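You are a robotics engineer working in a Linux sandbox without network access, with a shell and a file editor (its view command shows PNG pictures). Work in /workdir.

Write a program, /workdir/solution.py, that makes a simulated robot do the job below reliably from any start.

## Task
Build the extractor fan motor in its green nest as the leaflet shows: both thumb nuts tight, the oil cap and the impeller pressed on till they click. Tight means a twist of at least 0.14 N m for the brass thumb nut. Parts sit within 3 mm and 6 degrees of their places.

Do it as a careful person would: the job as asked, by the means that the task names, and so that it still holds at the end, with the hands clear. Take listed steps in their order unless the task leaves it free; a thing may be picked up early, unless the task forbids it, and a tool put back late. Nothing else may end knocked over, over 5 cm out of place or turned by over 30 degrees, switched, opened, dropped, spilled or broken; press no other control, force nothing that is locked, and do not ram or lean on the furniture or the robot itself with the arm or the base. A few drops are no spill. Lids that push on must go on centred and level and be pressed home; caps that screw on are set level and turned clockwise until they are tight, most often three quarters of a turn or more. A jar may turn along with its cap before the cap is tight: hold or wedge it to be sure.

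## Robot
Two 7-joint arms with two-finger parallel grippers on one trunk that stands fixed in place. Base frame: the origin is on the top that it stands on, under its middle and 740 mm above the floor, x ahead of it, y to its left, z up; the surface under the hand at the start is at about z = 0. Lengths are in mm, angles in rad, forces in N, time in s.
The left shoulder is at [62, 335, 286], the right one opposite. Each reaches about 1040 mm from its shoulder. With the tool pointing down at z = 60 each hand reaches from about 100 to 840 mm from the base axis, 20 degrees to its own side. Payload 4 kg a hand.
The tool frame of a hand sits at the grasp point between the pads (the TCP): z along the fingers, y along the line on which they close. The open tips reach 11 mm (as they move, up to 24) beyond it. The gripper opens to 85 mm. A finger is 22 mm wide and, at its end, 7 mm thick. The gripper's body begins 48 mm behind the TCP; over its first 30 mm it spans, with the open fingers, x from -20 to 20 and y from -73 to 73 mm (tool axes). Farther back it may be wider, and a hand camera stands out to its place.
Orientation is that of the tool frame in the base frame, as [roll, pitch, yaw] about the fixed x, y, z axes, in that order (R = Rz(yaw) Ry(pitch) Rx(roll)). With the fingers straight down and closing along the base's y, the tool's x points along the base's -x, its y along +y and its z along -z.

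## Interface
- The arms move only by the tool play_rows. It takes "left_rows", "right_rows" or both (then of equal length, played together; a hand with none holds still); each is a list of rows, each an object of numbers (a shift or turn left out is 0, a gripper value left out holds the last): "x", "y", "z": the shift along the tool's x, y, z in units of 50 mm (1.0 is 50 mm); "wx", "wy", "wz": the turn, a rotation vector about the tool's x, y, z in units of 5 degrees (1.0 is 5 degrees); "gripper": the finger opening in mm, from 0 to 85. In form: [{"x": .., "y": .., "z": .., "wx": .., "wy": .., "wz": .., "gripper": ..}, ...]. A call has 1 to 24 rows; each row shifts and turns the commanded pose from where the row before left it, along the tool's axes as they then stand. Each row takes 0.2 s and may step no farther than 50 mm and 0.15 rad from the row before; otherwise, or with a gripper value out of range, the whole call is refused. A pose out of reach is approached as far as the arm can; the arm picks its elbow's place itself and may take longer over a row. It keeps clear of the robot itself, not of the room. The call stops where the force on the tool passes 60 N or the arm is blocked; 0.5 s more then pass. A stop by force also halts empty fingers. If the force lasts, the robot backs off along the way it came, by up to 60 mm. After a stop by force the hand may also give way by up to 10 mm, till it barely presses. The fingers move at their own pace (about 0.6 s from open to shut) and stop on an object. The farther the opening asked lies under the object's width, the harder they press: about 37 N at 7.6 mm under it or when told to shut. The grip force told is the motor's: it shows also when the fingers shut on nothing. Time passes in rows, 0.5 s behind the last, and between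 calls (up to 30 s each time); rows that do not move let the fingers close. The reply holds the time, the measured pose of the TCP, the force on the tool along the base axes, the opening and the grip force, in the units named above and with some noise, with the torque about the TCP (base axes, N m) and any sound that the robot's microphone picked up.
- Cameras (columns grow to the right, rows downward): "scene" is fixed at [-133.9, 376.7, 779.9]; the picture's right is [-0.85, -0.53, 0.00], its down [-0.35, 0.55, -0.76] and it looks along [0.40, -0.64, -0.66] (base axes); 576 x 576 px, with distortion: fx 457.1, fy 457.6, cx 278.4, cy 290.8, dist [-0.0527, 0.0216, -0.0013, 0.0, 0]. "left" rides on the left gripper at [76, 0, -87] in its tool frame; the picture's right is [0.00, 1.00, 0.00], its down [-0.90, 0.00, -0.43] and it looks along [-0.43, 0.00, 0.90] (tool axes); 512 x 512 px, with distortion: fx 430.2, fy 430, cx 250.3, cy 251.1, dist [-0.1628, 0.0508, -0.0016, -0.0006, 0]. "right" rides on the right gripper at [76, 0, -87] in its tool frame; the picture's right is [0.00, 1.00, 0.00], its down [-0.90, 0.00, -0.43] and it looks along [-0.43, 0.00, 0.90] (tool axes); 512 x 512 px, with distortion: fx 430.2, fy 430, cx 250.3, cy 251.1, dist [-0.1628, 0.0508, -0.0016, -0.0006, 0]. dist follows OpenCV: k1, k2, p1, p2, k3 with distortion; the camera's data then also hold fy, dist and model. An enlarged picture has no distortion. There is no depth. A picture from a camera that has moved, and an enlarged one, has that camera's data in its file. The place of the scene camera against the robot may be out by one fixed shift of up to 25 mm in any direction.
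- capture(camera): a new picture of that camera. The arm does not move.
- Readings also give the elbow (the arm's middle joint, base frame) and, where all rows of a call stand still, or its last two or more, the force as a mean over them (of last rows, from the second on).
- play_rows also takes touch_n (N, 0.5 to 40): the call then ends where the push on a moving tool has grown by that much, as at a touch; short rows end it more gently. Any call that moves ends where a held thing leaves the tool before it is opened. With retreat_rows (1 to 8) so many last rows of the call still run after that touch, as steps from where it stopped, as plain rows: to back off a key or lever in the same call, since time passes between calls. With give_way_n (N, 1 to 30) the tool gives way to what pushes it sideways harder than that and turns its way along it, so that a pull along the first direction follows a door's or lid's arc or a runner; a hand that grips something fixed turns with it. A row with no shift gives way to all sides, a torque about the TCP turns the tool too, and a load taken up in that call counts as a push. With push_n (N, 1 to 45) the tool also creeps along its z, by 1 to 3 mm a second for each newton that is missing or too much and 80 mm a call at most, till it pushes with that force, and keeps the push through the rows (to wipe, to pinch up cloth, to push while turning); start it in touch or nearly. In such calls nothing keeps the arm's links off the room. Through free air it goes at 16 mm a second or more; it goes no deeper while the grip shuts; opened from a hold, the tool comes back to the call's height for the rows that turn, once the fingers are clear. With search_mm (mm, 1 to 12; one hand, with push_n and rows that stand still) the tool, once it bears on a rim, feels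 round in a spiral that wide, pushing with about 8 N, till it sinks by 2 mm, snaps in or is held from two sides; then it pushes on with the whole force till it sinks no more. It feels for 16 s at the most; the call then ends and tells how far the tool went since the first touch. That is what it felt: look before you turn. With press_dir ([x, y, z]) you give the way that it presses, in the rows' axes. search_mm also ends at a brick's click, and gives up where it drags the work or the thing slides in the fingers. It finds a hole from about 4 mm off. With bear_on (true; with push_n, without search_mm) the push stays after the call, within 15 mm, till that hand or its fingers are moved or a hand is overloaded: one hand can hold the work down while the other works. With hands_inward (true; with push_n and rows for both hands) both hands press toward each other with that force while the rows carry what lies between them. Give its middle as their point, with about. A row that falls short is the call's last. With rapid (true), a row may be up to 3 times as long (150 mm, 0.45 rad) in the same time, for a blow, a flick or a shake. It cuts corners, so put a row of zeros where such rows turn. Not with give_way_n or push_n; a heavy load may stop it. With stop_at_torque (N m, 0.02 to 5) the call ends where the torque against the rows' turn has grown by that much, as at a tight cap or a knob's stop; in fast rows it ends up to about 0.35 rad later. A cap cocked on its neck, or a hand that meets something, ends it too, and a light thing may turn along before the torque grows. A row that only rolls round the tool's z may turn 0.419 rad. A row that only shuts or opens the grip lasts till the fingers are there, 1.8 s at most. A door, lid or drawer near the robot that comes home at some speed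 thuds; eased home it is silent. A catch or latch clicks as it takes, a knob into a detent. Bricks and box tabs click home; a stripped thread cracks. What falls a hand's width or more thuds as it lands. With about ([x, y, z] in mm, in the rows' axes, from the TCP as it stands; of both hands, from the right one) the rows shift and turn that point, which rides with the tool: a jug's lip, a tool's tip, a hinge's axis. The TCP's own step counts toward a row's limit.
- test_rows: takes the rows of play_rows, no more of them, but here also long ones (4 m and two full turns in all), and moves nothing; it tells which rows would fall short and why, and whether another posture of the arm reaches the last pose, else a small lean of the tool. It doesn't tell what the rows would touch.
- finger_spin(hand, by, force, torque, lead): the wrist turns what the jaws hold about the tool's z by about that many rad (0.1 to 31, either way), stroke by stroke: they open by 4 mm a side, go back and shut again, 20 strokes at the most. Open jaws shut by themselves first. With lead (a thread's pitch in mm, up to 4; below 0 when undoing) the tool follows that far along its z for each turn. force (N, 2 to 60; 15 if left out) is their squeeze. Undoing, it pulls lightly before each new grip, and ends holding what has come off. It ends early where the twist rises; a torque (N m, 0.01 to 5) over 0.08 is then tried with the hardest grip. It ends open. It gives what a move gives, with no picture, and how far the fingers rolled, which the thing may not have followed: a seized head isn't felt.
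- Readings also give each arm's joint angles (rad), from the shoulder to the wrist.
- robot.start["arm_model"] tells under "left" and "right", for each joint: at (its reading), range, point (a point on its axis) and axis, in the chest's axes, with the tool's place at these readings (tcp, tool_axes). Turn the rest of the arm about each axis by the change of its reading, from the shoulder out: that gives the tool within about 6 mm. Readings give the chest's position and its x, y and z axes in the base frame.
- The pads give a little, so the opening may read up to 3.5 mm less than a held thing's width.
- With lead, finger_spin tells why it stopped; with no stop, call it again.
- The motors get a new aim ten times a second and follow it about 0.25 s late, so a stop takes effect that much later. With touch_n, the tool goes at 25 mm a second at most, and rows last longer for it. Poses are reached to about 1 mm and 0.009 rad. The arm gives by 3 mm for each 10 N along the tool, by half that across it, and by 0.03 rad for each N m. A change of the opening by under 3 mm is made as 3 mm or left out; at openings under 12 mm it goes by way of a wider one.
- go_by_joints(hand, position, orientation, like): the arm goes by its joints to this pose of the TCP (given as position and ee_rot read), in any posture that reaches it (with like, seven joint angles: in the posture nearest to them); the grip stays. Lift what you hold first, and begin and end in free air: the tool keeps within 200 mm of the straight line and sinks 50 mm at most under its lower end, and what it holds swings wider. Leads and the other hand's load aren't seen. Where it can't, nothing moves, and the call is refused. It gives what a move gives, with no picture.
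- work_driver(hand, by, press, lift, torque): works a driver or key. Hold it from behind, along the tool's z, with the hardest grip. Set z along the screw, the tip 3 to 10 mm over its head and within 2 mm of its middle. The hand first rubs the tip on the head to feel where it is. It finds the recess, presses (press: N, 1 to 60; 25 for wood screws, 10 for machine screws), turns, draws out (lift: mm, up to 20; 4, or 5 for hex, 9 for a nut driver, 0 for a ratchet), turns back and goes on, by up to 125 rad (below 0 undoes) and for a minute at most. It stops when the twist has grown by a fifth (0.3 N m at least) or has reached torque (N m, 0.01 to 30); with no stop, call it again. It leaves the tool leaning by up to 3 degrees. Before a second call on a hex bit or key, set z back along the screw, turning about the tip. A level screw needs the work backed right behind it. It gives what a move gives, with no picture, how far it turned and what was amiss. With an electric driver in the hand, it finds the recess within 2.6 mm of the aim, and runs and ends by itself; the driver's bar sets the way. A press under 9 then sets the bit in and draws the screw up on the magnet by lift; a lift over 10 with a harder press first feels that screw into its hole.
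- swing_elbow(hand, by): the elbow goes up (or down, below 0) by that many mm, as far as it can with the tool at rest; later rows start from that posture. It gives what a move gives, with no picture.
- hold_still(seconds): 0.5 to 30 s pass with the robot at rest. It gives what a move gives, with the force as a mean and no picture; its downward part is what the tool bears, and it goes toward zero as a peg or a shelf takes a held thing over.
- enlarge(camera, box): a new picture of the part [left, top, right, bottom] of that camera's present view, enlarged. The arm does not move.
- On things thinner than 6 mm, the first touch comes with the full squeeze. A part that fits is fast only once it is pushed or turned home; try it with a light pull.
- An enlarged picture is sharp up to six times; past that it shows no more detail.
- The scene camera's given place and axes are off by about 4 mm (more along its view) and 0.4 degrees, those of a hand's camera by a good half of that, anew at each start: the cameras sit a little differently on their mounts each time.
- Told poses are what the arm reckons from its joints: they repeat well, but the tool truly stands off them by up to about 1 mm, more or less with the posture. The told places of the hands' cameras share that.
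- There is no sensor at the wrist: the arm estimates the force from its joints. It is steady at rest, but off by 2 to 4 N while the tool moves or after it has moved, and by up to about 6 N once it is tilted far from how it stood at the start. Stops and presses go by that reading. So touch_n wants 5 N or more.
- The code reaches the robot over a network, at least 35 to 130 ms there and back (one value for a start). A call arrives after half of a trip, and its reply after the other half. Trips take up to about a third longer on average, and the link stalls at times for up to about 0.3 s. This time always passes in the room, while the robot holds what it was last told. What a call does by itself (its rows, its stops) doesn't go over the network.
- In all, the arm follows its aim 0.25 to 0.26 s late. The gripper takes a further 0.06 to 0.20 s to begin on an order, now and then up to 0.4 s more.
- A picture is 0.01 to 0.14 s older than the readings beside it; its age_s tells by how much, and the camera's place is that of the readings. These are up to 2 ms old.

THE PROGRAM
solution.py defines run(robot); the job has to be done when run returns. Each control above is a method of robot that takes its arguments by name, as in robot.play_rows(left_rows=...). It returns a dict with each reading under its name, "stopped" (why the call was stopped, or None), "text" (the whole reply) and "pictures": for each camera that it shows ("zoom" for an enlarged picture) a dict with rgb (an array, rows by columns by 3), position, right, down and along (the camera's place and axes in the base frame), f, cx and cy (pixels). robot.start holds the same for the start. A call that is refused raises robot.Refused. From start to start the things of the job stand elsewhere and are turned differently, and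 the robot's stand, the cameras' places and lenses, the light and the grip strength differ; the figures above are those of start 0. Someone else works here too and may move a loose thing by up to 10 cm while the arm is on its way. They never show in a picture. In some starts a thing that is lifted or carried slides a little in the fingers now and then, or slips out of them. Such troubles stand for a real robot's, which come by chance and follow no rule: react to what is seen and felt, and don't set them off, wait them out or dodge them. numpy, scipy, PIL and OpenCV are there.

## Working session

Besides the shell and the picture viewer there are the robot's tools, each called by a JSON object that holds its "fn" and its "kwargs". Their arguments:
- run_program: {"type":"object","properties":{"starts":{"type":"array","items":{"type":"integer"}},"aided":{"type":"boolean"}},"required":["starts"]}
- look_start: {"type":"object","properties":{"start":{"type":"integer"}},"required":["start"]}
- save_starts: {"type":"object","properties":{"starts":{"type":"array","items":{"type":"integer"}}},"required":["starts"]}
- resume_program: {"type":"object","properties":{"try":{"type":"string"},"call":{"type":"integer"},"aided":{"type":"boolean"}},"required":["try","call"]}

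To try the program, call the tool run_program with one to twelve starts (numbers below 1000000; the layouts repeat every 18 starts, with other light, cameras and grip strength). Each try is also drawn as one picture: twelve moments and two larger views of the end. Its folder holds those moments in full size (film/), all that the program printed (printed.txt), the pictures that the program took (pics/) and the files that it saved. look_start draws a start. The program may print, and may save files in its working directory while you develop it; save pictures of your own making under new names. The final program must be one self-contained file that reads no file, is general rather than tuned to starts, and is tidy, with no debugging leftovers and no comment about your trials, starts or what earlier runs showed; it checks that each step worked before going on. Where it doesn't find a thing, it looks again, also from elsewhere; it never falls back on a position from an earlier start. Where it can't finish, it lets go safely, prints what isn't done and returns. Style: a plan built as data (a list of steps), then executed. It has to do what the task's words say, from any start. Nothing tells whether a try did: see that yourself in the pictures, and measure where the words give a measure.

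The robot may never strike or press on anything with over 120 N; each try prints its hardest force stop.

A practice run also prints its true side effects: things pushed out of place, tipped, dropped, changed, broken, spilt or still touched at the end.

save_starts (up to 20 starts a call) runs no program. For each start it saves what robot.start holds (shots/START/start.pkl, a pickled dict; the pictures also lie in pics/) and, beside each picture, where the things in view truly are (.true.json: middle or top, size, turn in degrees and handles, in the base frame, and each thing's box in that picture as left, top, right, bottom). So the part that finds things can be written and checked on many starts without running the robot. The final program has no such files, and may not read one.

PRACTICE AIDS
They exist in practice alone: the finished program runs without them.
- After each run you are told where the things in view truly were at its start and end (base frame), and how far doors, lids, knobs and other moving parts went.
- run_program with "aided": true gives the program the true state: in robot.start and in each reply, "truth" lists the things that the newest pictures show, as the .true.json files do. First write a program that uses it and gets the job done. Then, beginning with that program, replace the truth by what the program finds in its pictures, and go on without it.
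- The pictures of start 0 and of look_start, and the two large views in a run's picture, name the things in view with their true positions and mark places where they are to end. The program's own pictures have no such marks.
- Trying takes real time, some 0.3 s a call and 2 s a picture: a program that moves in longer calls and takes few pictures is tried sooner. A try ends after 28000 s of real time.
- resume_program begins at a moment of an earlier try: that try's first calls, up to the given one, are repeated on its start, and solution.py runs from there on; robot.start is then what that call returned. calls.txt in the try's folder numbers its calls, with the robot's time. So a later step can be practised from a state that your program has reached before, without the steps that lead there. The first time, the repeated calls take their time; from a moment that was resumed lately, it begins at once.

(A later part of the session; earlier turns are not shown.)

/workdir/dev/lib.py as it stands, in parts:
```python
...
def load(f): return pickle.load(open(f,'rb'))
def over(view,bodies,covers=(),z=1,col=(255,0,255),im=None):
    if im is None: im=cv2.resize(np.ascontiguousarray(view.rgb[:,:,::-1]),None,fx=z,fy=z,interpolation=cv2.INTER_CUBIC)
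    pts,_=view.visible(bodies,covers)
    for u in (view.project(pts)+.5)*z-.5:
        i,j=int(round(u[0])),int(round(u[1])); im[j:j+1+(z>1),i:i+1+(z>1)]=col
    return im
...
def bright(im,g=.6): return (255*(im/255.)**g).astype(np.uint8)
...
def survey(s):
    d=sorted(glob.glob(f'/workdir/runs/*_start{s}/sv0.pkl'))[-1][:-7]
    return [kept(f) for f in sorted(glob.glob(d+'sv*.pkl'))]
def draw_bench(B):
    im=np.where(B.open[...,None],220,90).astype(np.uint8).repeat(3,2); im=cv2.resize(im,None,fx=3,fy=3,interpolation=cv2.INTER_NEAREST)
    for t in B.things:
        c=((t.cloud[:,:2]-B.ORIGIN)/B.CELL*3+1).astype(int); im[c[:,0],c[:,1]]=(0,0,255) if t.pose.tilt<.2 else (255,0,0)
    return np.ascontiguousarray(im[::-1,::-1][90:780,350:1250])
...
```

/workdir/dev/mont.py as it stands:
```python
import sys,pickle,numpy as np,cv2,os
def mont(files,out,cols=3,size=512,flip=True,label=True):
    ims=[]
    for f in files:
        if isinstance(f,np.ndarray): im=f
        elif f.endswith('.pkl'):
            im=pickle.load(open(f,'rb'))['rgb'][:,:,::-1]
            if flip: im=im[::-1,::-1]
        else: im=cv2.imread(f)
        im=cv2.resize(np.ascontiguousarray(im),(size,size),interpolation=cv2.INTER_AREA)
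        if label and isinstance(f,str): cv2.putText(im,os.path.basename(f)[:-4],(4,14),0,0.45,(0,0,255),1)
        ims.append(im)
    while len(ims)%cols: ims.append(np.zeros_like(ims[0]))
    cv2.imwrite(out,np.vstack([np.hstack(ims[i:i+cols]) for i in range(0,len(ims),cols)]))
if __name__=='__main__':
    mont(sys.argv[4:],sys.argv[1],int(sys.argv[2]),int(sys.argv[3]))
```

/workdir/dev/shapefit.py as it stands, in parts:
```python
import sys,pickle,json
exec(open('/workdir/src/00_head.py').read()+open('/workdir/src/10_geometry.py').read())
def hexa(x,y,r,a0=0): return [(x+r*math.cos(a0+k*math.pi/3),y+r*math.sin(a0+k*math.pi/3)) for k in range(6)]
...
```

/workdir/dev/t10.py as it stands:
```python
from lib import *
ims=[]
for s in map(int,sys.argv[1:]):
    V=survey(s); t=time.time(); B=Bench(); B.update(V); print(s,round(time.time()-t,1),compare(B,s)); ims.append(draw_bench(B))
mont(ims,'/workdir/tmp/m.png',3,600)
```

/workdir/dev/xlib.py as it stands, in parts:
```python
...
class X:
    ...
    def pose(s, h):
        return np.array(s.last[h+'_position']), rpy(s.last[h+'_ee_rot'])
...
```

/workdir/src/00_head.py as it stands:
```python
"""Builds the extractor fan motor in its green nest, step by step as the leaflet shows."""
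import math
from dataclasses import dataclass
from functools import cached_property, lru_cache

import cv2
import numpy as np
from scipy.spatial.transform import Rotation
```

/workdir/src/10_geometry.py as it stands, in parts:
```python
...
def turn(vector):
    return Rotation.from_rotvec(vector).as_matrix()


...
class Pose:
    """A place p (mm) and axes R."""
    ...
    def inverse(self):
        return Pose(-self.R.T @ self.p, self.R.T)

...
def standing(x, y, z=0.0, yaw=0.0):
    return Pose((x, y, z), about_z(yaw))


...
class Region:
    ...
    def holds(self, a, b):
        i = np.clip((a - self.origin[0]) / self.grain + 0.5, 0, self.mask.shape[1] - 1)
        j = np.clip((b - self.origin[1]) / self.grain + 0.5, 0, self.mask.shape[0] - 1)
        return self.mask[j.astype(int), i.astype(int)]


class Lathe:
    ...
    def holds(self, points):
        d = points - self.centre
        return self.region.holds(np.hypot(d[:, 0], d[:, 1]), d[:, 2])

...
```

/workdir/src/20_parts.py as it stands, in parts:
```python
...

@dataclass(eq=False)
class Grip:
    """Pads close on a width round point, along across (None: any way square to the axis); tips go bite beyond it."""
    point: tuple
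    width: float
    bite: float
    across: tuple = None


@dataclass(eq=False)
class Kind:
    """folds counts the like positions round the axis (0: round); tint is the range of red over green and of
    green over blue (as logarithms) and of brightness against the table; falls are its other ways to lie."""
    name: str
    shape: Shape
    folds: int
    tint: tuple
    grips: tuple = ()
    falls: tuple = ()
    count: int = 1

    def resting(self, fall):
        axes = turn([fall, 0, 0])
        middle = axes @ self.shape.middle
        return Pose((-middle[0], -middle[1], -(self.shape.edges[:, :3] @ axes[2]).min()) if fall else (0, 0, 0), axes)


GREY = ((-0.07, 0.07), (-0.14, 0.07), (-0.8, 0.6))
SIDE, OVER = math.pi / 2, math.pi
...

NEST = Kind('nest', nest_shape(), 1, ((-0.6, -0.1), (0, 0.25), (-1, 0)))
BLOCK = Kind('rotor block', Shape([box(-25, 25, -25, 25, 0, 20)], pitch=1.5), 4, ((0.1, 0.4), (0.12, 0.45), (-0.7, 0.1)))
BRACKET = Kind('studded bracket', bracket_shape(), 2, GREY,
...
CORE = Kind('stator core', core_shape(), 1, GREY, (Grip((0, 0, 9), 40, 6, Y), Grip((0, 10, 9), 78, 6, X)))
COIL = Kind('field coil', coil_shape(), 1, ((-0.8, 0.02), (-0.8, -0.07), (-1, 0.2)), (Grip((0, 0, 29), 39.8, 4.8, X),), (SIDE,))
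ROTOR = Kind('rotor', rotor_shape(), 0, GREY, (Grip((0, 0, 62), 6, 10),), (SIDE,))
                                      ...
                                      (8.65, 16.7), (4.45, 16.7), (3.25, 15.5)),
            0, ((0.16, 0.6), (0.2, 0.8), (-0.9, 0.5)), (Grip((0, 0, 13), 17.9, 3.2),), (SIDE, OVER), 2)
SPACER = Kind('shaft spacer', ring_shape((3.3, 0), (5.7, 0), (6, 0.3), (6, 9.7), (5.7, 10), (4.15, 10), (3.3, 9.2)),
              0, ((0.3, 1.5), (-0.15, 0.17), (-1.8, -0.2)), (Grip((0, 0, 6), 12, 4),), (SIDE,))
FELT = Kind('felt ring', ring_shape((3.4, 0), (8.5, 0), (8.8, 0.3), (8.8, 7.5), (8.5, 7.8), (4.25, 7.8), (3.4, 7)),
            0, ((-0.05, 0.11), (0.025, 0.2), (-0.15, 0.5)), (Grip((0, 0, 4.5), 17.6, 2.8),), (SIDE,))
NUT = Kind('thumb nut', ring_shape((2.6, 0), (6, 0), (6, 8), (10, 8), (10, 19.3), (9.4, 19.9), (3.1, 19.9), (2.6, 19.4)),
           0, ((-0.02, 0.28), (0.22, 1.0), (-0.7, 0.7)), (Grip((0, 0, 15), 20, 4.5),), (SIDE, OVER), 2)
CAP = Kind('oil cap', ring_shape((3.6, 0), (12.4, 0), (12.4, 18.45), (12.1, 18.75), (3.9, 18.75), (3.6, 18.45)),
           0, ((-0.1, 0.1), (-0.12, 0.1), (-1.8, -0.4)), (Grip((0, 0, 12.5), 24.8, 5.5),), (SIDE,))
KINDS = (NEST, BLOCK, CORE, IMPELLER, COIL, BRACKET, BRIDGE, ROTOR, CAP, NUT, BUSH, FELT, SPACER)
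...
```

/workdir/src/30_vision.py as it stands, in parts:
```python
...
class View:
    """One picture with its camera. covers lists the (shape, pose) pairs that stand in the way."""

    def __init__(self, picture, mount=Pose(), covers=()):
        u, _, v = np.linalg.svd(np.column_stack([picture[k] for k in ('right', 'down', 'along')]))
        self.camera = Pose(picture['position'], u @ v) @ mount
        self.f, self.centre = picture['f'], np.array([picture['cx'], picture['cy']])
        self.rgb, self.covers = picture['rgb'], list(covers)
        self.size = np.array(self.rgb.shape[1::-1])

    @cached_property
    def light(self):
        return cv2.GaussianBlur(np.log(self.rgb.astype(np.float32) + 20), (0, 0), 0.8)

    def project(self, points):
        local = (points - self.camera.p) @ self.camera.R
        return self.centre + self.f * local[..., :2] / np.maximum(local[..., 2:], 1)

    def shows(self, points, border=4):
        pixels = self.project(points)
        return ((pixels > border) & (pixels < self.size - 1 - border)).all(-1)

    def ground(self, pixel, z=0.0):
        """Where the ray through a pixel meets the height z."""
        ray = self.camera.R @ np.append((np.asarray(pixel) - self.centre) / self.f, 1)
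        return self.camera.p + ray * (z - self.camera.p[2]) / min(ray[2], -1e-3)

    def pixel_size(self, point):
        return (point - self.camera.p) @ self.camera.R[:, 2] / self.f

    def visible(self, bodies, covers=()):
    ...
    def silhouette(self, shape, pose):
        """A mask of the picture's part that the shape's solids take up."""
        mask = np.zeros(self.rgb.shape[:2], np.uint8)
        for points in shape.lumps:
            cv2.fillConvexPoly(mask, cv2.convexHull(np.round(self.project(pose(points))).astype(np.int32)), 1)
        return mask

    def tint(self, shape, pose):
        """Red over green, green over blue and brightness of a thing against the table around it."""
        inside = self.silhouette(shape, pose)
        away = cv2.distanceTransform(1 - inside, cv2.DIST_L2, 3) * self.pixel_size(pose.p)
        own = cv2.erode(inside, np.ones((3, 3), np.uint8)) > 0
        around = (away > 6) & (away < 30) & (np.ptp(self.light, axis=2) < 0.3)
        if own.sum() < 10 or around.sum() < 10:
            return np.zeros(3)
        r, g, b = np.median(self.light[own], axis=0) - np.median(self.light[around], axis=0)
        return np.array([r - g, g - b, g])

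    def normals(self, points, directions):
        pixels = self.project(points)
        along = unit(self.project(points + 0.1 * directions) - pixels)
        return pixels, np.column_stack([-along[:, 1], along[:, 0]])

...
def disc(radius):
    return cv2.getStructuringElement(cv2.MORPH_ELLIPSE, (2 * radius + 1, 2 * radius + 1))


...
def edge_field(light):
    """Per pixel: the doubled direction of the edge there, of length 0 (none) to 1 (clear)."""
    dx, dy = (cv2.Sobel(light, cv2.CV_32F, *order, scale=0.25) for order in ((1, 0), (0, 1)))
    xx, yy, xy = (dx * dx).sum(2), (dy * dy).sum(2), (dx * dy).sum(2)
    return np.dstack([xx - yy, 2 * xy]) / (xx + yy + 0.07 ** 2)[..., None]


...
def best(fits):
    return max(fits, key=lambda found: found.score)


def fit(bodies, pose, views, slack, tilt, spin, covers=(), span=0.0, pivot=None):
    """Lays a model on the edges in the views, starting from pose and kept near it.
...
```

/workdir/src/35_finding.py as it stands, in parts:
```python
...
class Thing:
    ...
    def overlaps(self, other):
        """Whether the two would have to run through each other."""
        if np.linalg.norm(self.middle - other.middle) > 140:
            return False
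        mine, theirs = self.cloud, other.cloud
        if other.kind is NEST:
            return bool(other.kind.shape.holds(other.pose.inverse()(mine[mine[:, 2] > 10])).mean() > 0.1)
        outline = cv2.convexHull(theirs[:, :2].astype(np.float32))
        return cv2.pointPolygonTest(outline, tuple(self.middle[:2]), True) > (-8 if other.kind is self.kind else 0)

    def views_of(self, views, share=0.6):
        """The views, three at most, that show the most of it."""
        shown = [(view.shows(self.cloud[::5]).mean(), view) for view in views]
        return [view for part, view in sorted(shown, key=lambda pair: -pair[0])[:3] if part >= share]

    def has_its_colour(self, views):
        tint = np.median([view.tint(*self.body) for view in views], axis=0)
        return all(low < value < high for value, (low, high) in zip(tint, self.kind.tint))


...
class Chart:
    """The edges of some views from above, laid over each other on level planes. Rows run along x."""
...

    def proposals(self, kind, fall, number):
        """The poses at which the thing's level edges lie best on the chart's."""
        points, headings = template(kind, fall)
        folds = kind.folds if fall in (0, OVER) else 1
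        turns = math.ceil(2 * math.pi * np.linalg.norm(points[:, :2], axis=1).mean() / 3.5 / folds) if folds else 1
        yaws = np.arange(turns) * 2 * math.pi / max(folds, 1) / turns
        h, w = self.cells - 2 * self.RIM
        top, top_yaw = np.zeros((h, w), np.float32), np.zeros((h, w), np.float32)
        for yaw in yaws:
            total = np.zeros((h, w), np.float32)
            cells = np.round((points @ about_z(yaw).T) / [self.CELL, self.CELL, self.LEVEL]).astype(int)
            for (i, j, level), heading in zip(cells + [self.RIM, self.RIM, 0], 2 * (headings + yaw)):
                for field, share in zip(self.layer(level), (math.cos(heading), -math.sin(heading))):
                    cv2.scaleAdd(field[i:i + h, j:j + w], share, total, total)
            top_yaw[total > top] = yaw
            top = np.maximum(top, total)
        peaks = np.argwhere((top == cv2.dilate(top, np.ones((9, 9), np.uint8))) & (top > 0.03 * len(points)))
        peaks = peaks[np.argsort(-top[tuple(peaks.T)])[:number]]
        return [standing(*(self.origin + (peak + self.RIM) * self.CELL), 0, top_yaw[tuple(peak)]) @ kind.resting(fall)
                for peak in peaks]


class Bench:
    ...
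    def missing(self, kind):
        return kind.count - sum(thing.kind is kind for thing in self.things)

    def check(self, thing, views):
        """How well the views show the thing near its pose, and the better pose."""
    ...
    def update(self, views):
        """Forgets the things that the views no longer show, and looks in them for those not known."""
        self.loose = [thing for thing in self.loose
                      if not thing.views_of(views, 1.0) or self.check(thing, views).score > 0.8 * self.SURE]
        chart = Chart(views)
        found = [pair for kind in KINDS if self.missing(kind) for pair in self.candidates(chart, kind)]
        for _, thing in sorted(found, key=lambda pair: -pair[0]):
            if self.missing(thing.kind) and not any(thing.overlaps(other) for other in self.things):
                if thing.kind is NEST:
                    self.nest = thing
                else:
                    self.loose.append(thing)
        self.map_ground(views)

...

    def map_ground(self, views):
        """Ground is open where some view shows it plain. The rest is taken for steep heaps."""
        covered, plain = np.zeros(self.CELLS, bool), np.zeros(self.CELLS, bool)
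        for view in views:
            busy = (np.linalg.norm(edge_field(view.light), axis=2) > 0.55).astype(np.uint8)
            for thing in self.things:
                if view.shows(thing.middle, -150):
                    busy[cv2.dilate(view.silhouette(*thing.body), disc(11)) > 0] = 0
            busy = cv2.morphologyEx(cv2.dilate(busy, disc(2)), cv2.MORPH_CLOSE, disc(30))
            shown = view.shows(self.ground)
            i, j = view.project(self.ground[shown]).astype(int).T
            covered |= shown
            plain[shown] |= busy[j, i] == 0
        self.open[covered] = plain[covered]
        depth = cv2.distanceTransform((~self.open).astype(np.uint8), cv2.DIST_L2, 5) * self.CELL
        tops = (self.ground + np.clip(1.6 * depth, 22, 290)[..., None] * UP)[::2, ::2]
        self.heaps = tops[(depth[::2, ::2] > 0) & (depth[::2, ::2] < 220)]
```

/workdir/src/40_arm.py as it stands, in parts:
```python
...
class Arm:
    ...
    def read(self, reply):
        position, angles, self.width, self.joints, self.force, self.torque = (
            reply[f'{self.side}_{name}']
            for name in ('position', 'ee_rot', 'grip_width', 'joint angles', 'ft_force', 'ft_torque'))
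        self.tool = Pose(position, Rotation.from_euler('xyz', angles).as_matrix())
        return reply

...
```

View /workdir/tmp/m.png

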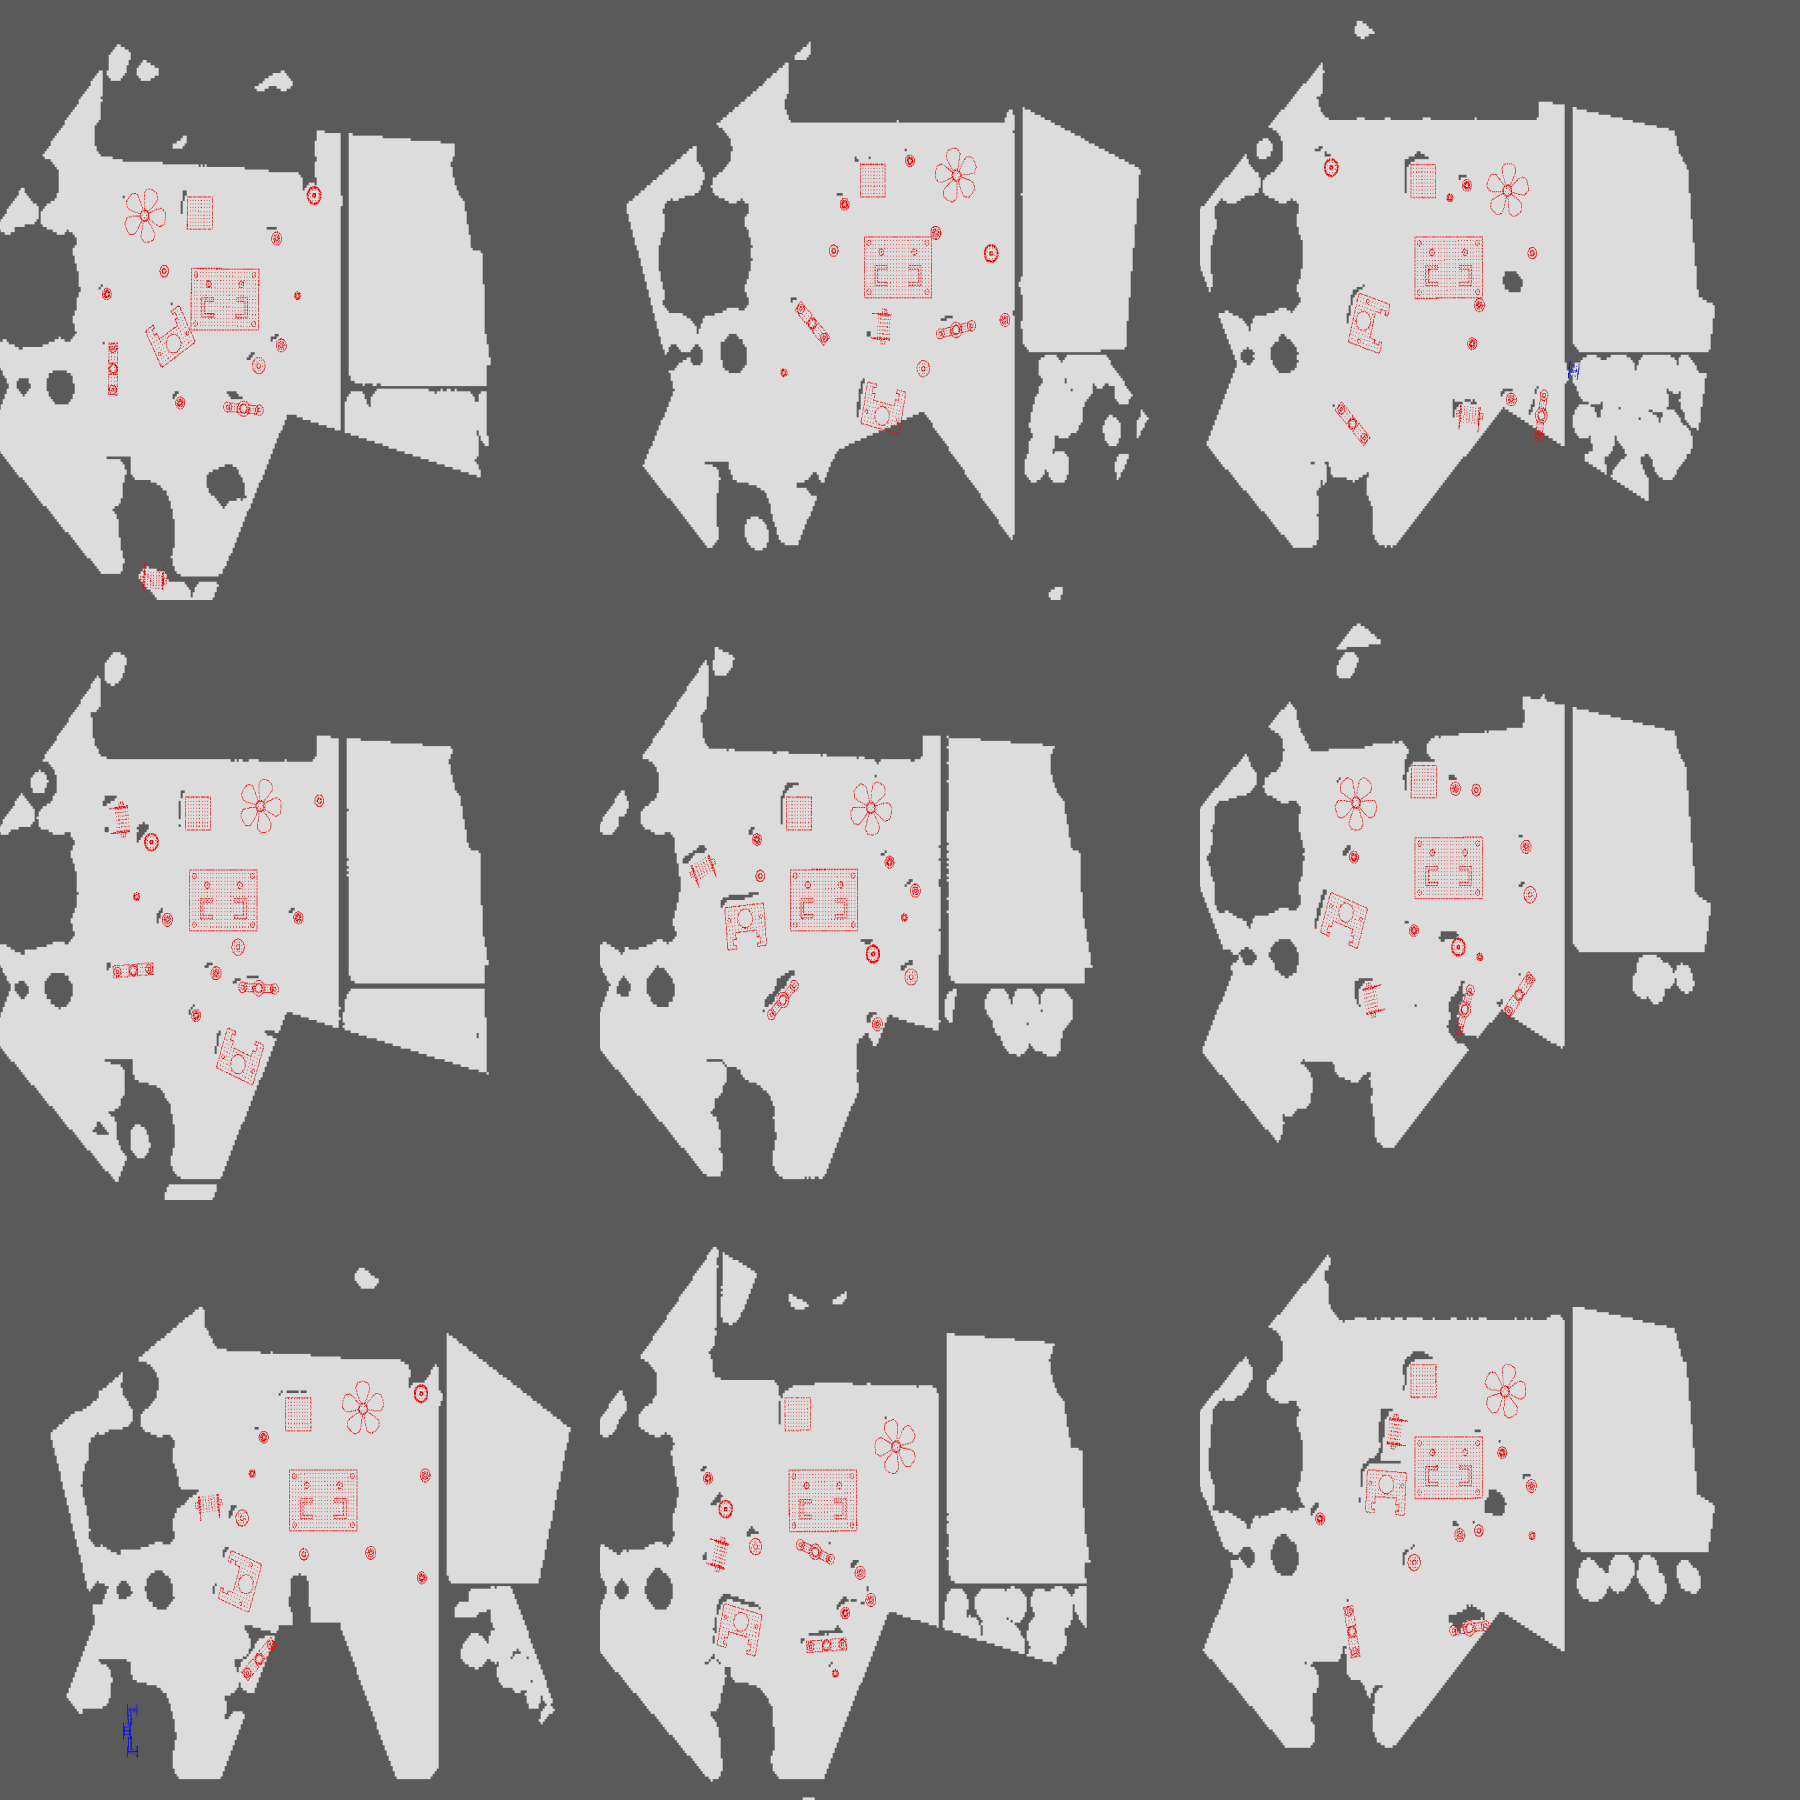

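```bash
cd /workdir/dev; cat > t11.py <<'E'
from lib import *
ims=[]
for s,k,xy in ((12,ROTOR,(326,-306)),(3,CAP,(363,-335))):
    V=survey(s); C=Chart(V)
    for i,p in enumerate(C.proposals(k,0,40)):
        if np.linalg.norm(p.p[:2]-xy)<10:
            t=Thing(k,p); W=t.views_of(V); f=fit(k.shape,p,W,(3,3,.5),.01,.1); print(s,i,p.p,f.score,[v.tint(k.shape,p) for v in W])
            for v in W:
                u=v.project(t.middle).astype(int); im=over(v,[(k.shape,f.pose)],z=3); im=cv2.copyMakeBorder(im,200,200,200,200,0); ims.append(im[u[1]*3:u[1]*3+400,u[0]*3:u[0]*3+400])
mont(ims,'/workdir/tmp/m.png',4,300)
E
python3 t11.py
```

```text
12 8 [ 327.01 -305.77    0.  ] 0.6223045649738069 [array([ 0.  , -0.01, -0.1 ], dtype=float32), array([ 0. ,  0. , -0.2], dtype=float32)]
3 0 [ 364.31 -335.81    0.  ] 0.6182711098033762 [array([ 0.01, -0.03, -1.  ], dtype=float32), array([ 0.01, -0.02, -0.84], dtype=float32), array([ 0.01, -0.02, -0.82], dtype=float32)]
```

```bash
cd /workdir; python3 - <<'E'
import re
p='src/20_parts.py'; s=open(p).read()
s=s.replace("GREY = ((-0.07, 0.07), (-0.14, 0.07), (-0.8, 0.6))","GREY = Tint((-180, 180), (0, 0.13), (-0.8, 0.6))")
for a,b in [("((-0.6, -0.1), (0, 0.25), (-1, 0))","Tint((135, 180), (0.12, 0.7), (-1, 0))"),
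 ("((0.1, 0.4), (0.12, 0.45), (-0.7, 0.1))","Tint((35, 62), (0.2, 0.6), (-0.7, 0.1))"),
 ("((-0.8, 0.02), (-0.8, -0.07), (-1, 0.2))","Tint((-160, -85), (0.08, 1.1), (-1, 0.2))"),
 ("((0.16, 0.6), (0.2, 0.8), (-0.9, 0.5))","Tint((35, 64), (0.25, 1), (-0.9, 0.5))"),
 ("((0.3, 1.5), (-0.15, 0.17), (-1.8, -0.2))","Tint((-20, 22), (0.25, 1.5), (-1.8, -0.2))"),
 ("((-0.05, 0.11), (0.025, 0.2), (-0.15, 0.5))","Tint((40, 125), (0.03, 0.2), (-0.15, 0.5))"),
 ("((-0.02, 0.28), (0.22, 1.0), (-0.7, 0.7))","Tint((64, 98), (0.22, 1.1), (-0.7, 0.7))"),
 ("((-0.1, 0.1), (-0.12, 0.1), (-1.8, -0.4))","Tint((-180, 180), (0, 0.13), (-1.8, -0.4))")]:
    assert a in s; s=s.replace(a,b)
s=s.replace('''@dataclass(eq=False)
class Kind:
    """folds counts the like positions round the axis (0: round); tint is the range of red over green and of
    green over blue (as logarithms) and of brightness against the table; falls are its other ways to lie."""''','''@dataclass
class Tint:
    """Ranges of a colour against the table's: hue in degrees (0 is red, 90 yellow), the others as logarithms."""
    hue: tuple
    strength: tuple
    brightness: tuple

    def matches(self, red, green, blue):
        colour = math.degrees(math.atan2(green - blue, red - green)), math.hypot(green - blue, red - green), green
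        return all(low <= value <= high for value, (low, high) in zip(colour, (self.hue, self.strength, self.brightness)))


@dataclass(eq=False)
class Kind:
    """folds counts the like positions round the axis (0: round); falls are the tilts at which it can also lie."""''').replace("    tint: tuple\n","    tint: Tint\n")
open(p,'w').write(s)
p='src/30_vision.py'; s=open(p).read()
i=s.index("    def tint(self"); j=s.index("    def normals(")
s=s[:i]+'''    def colour(self, shape, pose):
        """A thing's colour against the bare table around it; None if it does not stand on bare table."""
        inside, size = self.silhouette(shape, pose), self.pixel_size(pose.p)
        left, top, width, height = cv2.boundingRect(inside)
        rim = int(25 / size)
        near = np.s_[max(0, top - rim):top + height + rim, max(0, left - rim):left + width + rim]
        inside, light = inside[near], self.light[near]
        away = cv2.distanceTransform(1 - inside, cv2.DIST_L2, 3) * size
        own, ring = cv2.erode(inside, disc(1)) > 0, (away > 5) & (away < 25)
        around = ring & self.bare[near]
        if own.sum() < 10 or around.sum() <= 0.25 * ring.sum():
            return None
        return np.median(light[own], axis=0) - np.median(light[around], axis=0)

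'''+s[j:]
s=s.replace('''    def project(self, points):''','''    @cached_property
    def sharp(self):
        """Where the picture has sharp edges, which shadows have not."""
        detail = self.light - cv2.GaussianBlur(self.light, (0, 0), 2.5)
        return cv2.dilate((np.linalg.norm(edge_field(detail), axis=2) > 0.36).astype(np.uint8), disc(2))

    @cached_property
    def bare(self):
        """Where the picture may show the bare table."""
        off = self.light - np.median(self.light[::4, ::4][self.sharp[::4, ::4] == 0], axis=0)
        return (self.sharp == 0) & (np.ptp(off, axis=2) < 0.13) & (off[..., 1] > -0.7)

    def project(self, points):''')
open(p,'w').write(s)
p='src/35_finding.py'; s=open(p).read()
s=s.replace('''        tint = np.median([view.tint(*self.body) for view in views], axis=0)
        return all(low < value < high for value, (low, high) in zip(tint, self.kind.tint))
''','''        colours = [colour for view in views if (colour := view.colour(*self.body)) is not None]
        return bool(colours) and self.kind.tint.matches(*np.median(colours, axis=0))
''')
s=s.replace("return bool(other.kind.shape.holds(other.pose.inverse()(mine[mine[:, 2] > 10])).mean() > 0.1)","return other.kind.shape.holds(other.pose.inverse()(mine[mine[:, 2] > 10])).sum() > 0.05 * len(mine)")
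i=s.index("        found = [pair for kind in KINDS"); j=s.index("    def map_ground")
s=s[:i]+'''        for fallen in (False, True):
            for kind in KINDS:
                if self.missing(kind):
                    self.find(chart, kind, kind.falls if fallen else [0], self.SURE if fallen else self.SURE + 0.1)
                if fallen and self.missing(kind):
                    pass
        self.map_ground(views)

'''+s[j:]
i=s.index("        for fallen in (False, True)"); j=s.index("    def map_ground")
s=s[:i]+'''        for kind in KINDS:
            self.find(chart, kind, [0], self.SURE + 0.12)
        for kind in KINDS:
            self.find(chart, kind, [0, *kind.falls], self.SURE)
        self.map_ground(views)

    def find(self, chart, kind, falls, least):
        """Takes in the best matches for the things of this kind that are still missing."""
        def room_for(thing):
            return not any(thing.overlaps(other) for other in self.things)

        found = []
        for fall in falls if self.missing(kind) else ():
            hopefuls = (Thing(kind, pose) for pose in chart.proposals(kind, fall))
            fits = (self.check(thing, chart.views) for thing in hopefuls if room_for(thing))
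            tried = itertools.islice((seen for seen in fits if seen.score > 0), 3 + 2 * kind.count)
            found += [seen for seen in tried if seen.score > least + 0.08 * bool(fall)]
        for seen in sorted(found, key=lambda seen: -seen.score):
            thing = Thing(kind, seen.pose)
            if self.missing(kind) and room_for(thing):
                if kind is NEST:
                    self.nest = thing
                else:
                    self.loose.append(thing)

'''+s[j:]
s=s.replace("def proposals(self, kind, fall, number):","def proposals(self, kind, fall, number=50):")
s=s.replace('''            busy = (np.linalg.norm(edge_field(view.light), axis=2) > 0.55).astype(np.uint8)
''','''            busy = view.sharp.copy()
''').replace("cv2.morphologyEx(cv2.dilate(busy, disc(2)), cv2.MORPH_CLOSE, disc(30))","cv2.morphologyEx(busy, cv2.MORPH_CLOSE, disc(24))").replace("disc(11)","disc(13)")
s=s.replace("        depth = cv2.distanceTransform((~self.open).astype(np.uint8), cv2.DIST_L2, 5) * self.CELL\n","""        unknown = cv2.morphologyEx((~self.open).astype(np.uint8), cv2.MORPH_OPEN, np.ones((3, 3), np.uint8))
        depth = cv2.distanceTransform(unknown, cv2.DIST_L2, 5) * self.CELL
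""")
open(p,'w').write(s)
p='src/00_head.py'; s=open(p).read()
s=s.replace("import math","import itertools\nimport math"); open(p,'w').write(s)
E
cd dev; sed -i 's/im=np.where(B.open\[...,None\],220,90).astype(np.uint8).repeat(3,2)/im=np.where(cv2.morphologyEx((~B.open).astype(np.uint8),cv2.MORPH_OPEN,np.ones((3,3),np.uint8))[...,None]==0,220,90).astype(np.uint8).repeat(3,2)/' lib.py; sed -i 's/3,600/3,400/' t10.py; python3 t10.py 0 16 3 8 9 14 11 1 12
```

```text
0 8.6 ['ODD field coil [-85. -15.  17.] tilt 0.02 d=198']
16 8.8 []
3 7.4 []
8 12.6 ['ODD field coil [-74. -13.  17.] tilt 0.00 d=538']
9 8.5 ['ODD field coil [-81. -16.  17.] tilt 0.00 d=473', 'missing studded bracket']
14 7.1 []
11 8.4 ['ODD field coil [-83. -17.  17.] tilt 0.02 d=424', 'ODD studded bracket [  95. -226.   35.] tilt 0.01 d=999', 'ODD bronze bush [ 219. -552.    9.] tilt 0.01 d=382', 'missing bridge bracket']
1 7.0 ['ODD field coil [-79. -13.  17.] tilt 0.01 d=343', 'missing felt ring']
12 6.5 []
```

View /workdir/tmp/m.png

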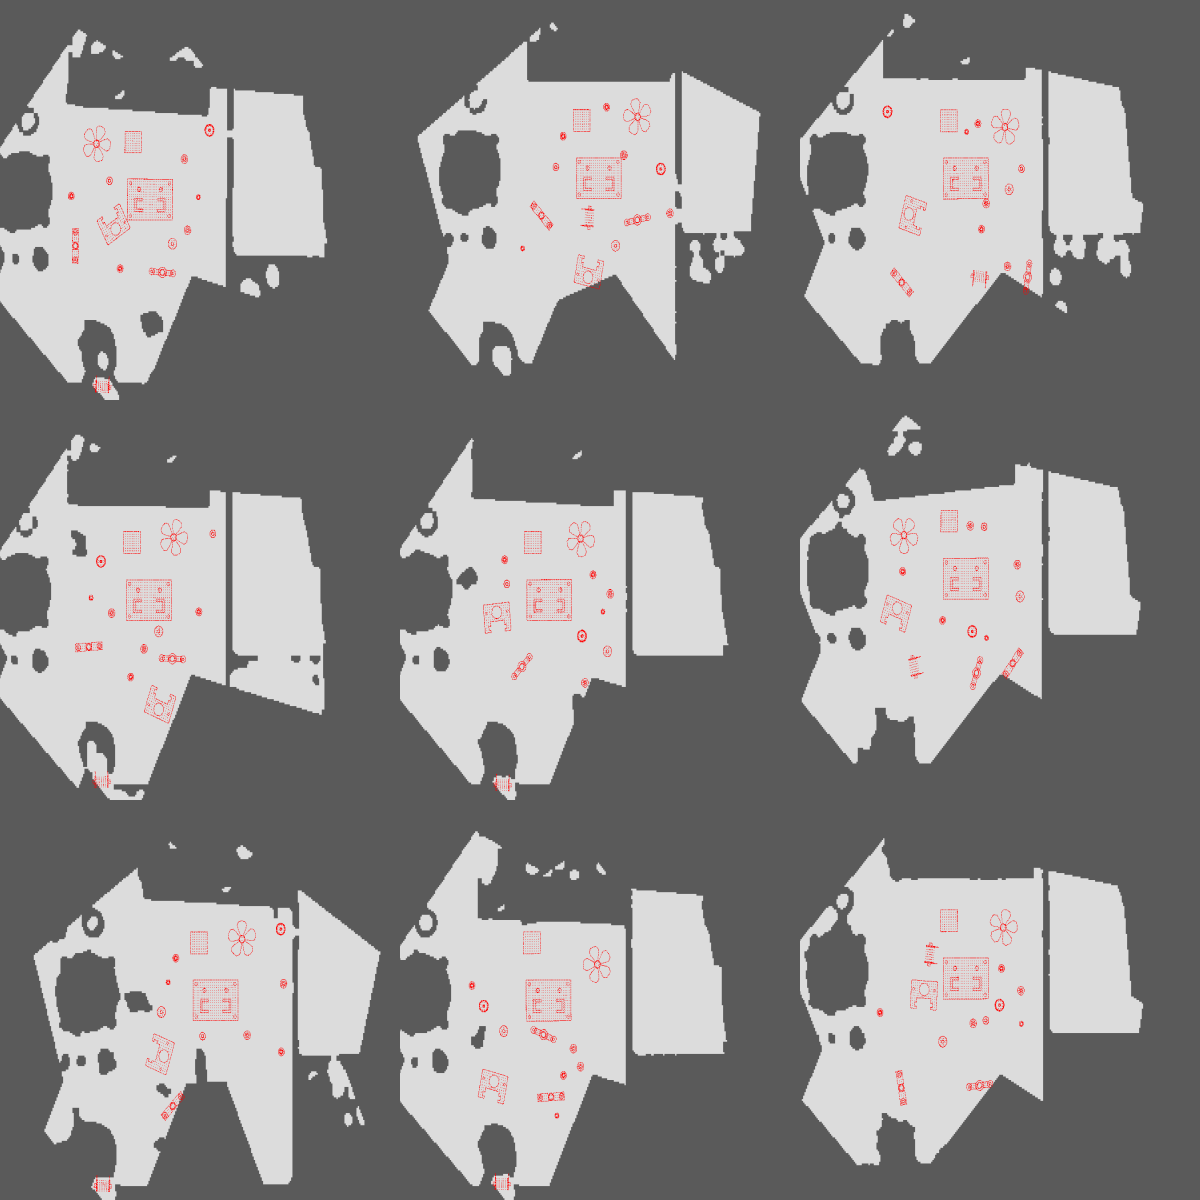

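```bash
cd /workdir/dev; ls ../runs/005_start0/*.pkl ../runs/007_start0/*.pkl | xargs -n1 basename | tr '\n' ' '; cat > t12.py <<'E'
from lib import *
M=Pose([-0.15,2.44,-2.38],turn(np.array([-.32,.22,.17])/100))
V=[View(load(f'/workdir/runs/005_start0/coil{k}.pkl'),M) for k in range(3)]
F=[fit(COIL.shape,standing(50,-160,0,math.radians(y))@Pose(-COIL.shape.middle*[1,1,0]),V,(3,3,1),.01,.2,span=8) for y in (110,290,20,200)]
print([f.score for f in F]); f=best(F); print(f.pose.p,math.degrees(f.pose.yaw))
mont([bright(over(v,[(COIL.shape,f.pose)],z=2),.8) for v in V],'/workdir/tmp/m.png',3,640)
E
python3 t12.py
```

```text
bridge0.pkl bridge1.pkl bridge2.pkl bush0.pkl bush1.pkl bush2.pkl cap0.pkl cap1.pkl cap2.pkl coil1.pkl coil2.pkl felt0.pkl felt1.pkl felt2.pkl imp0.pkl imp1.pkl imp2.pkl nut0.pkl nut1.pkl nut2.pkl rotor0.pkl rotor1.pkl rotor2.pkl spacer0.pkl spacer1.pkl bracket10.pkl bracket11.pkl bracket12.pkl bridge10.pkl bridge11.pkl bush10.pkl bush11.pkl bush12.pkl cap10.pkl coil10.pkl core10.pkl core11.pkl core12.pkl felt10.pkl felt11.pkl felt12.pkl imp10.pkl imp11.pkl nest10.pkl nest11.pkl nest12.pkl nest13.pkl nest14.pkl nest15.pkl nest16.pkl nest17.pkl nest18.pkl nest19.pkl nut10.pkl nut11.pkl nut12.pkl rotor10.pkl rotor11.pkl rotor12.pkl spacer10.pkl spacer11.pkl spacer12.pkl Traceback (most recent call last):
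  File "/workdir/dev/t12.py", line 3, in <module>
    V=[View(load(f'/workdir/runs/005_start0/coil{k}.pkl'),M) for k in range(3)]
            ~~~~^^^^^^^^^^^^^^^^^^^^^^^^^^^^^^^^^^^^^^^^^
  File "/workdir/dev/lib.py", line 5, in load
    def load(f): return pickle.load(open(f,'rb'))
                                    ~~~~^^^^^^^^
FileNotFoundError: [Errno 2] No such file or directory: '/workdir/runs/005_start0/coil0.pkl'
```

View /workdir/tmp/m.png

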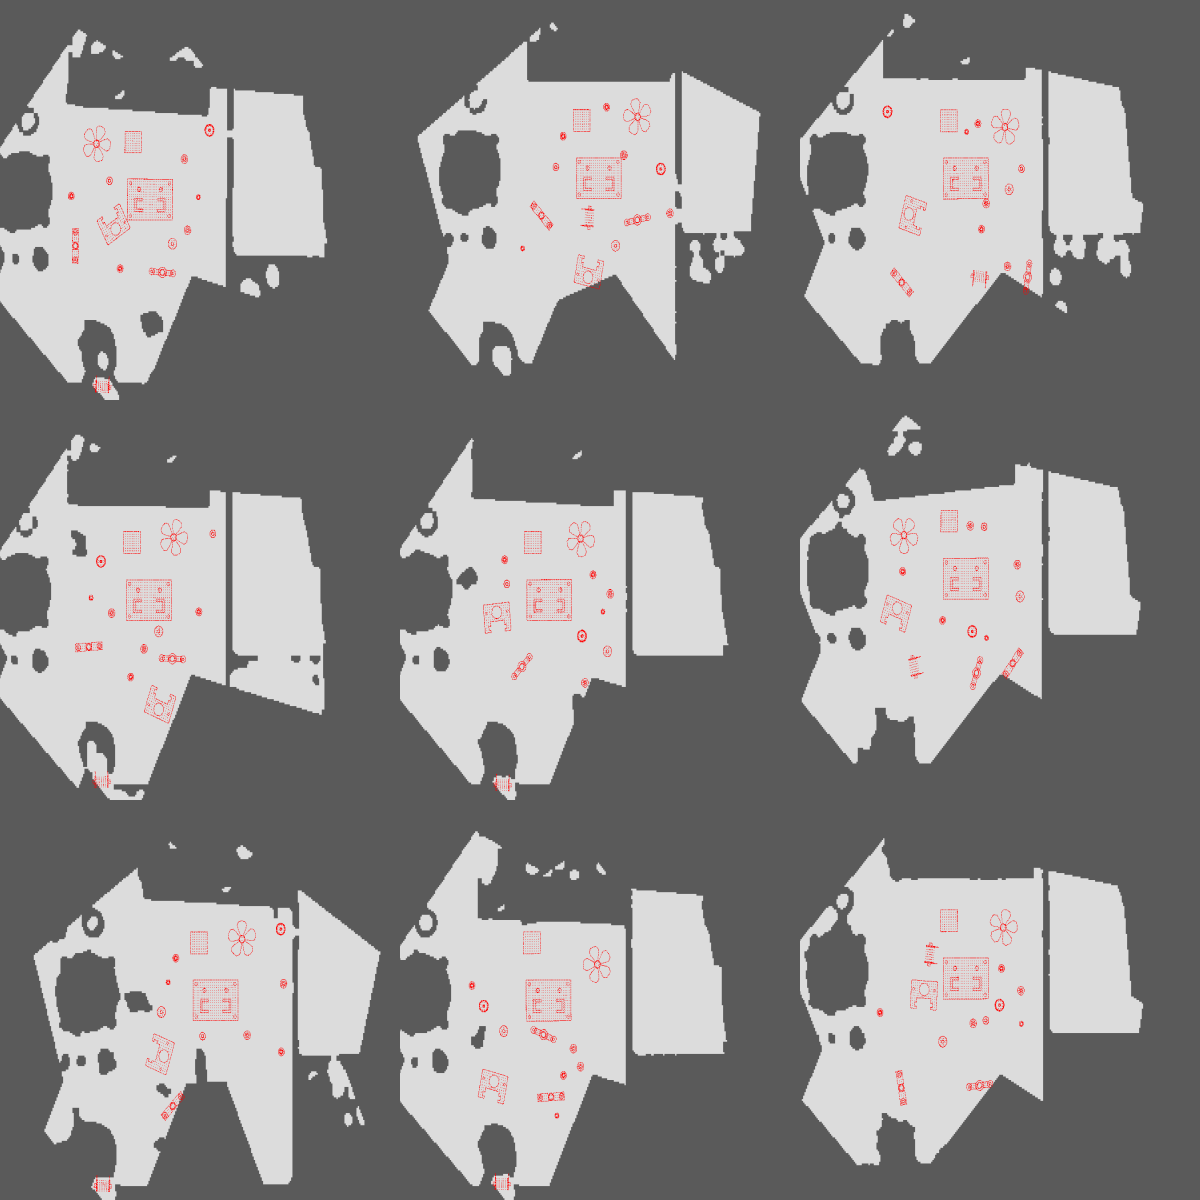

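```bash
cd /workdir/dev; sed -i "s/for k in range(3)\]/for k in (1,2)]+[View(load('\/workdir\/runs\/007_start0\/coil10.pkl'),Pose([-.49,.07,-5.49],turn(np.array([-.04,-.2,-.2])\/100)))]/; s/,V,(3,3,1)/,V[:2],(3,3,1)/" t12.py; sed -i 's/^mont(.*/g=fit(COIL.shape,f.pose,V[2:],(3,3,1),.01,.1,span=5); mont([bright(over(v,[(COIL.shape,p.pose)],z=2),.8) for v,p in zip(V,(f,f,g))],"\/workdir\/tmp\/m.png",3,640)/' t12.py; python3 t12.py
```

```text
[0.5908067541680985, 0.2163493983156934, 0.1317994907976984, 0.12424989294356095]
[  57.8  -156.71   -0.49] 109.87325867987416
```

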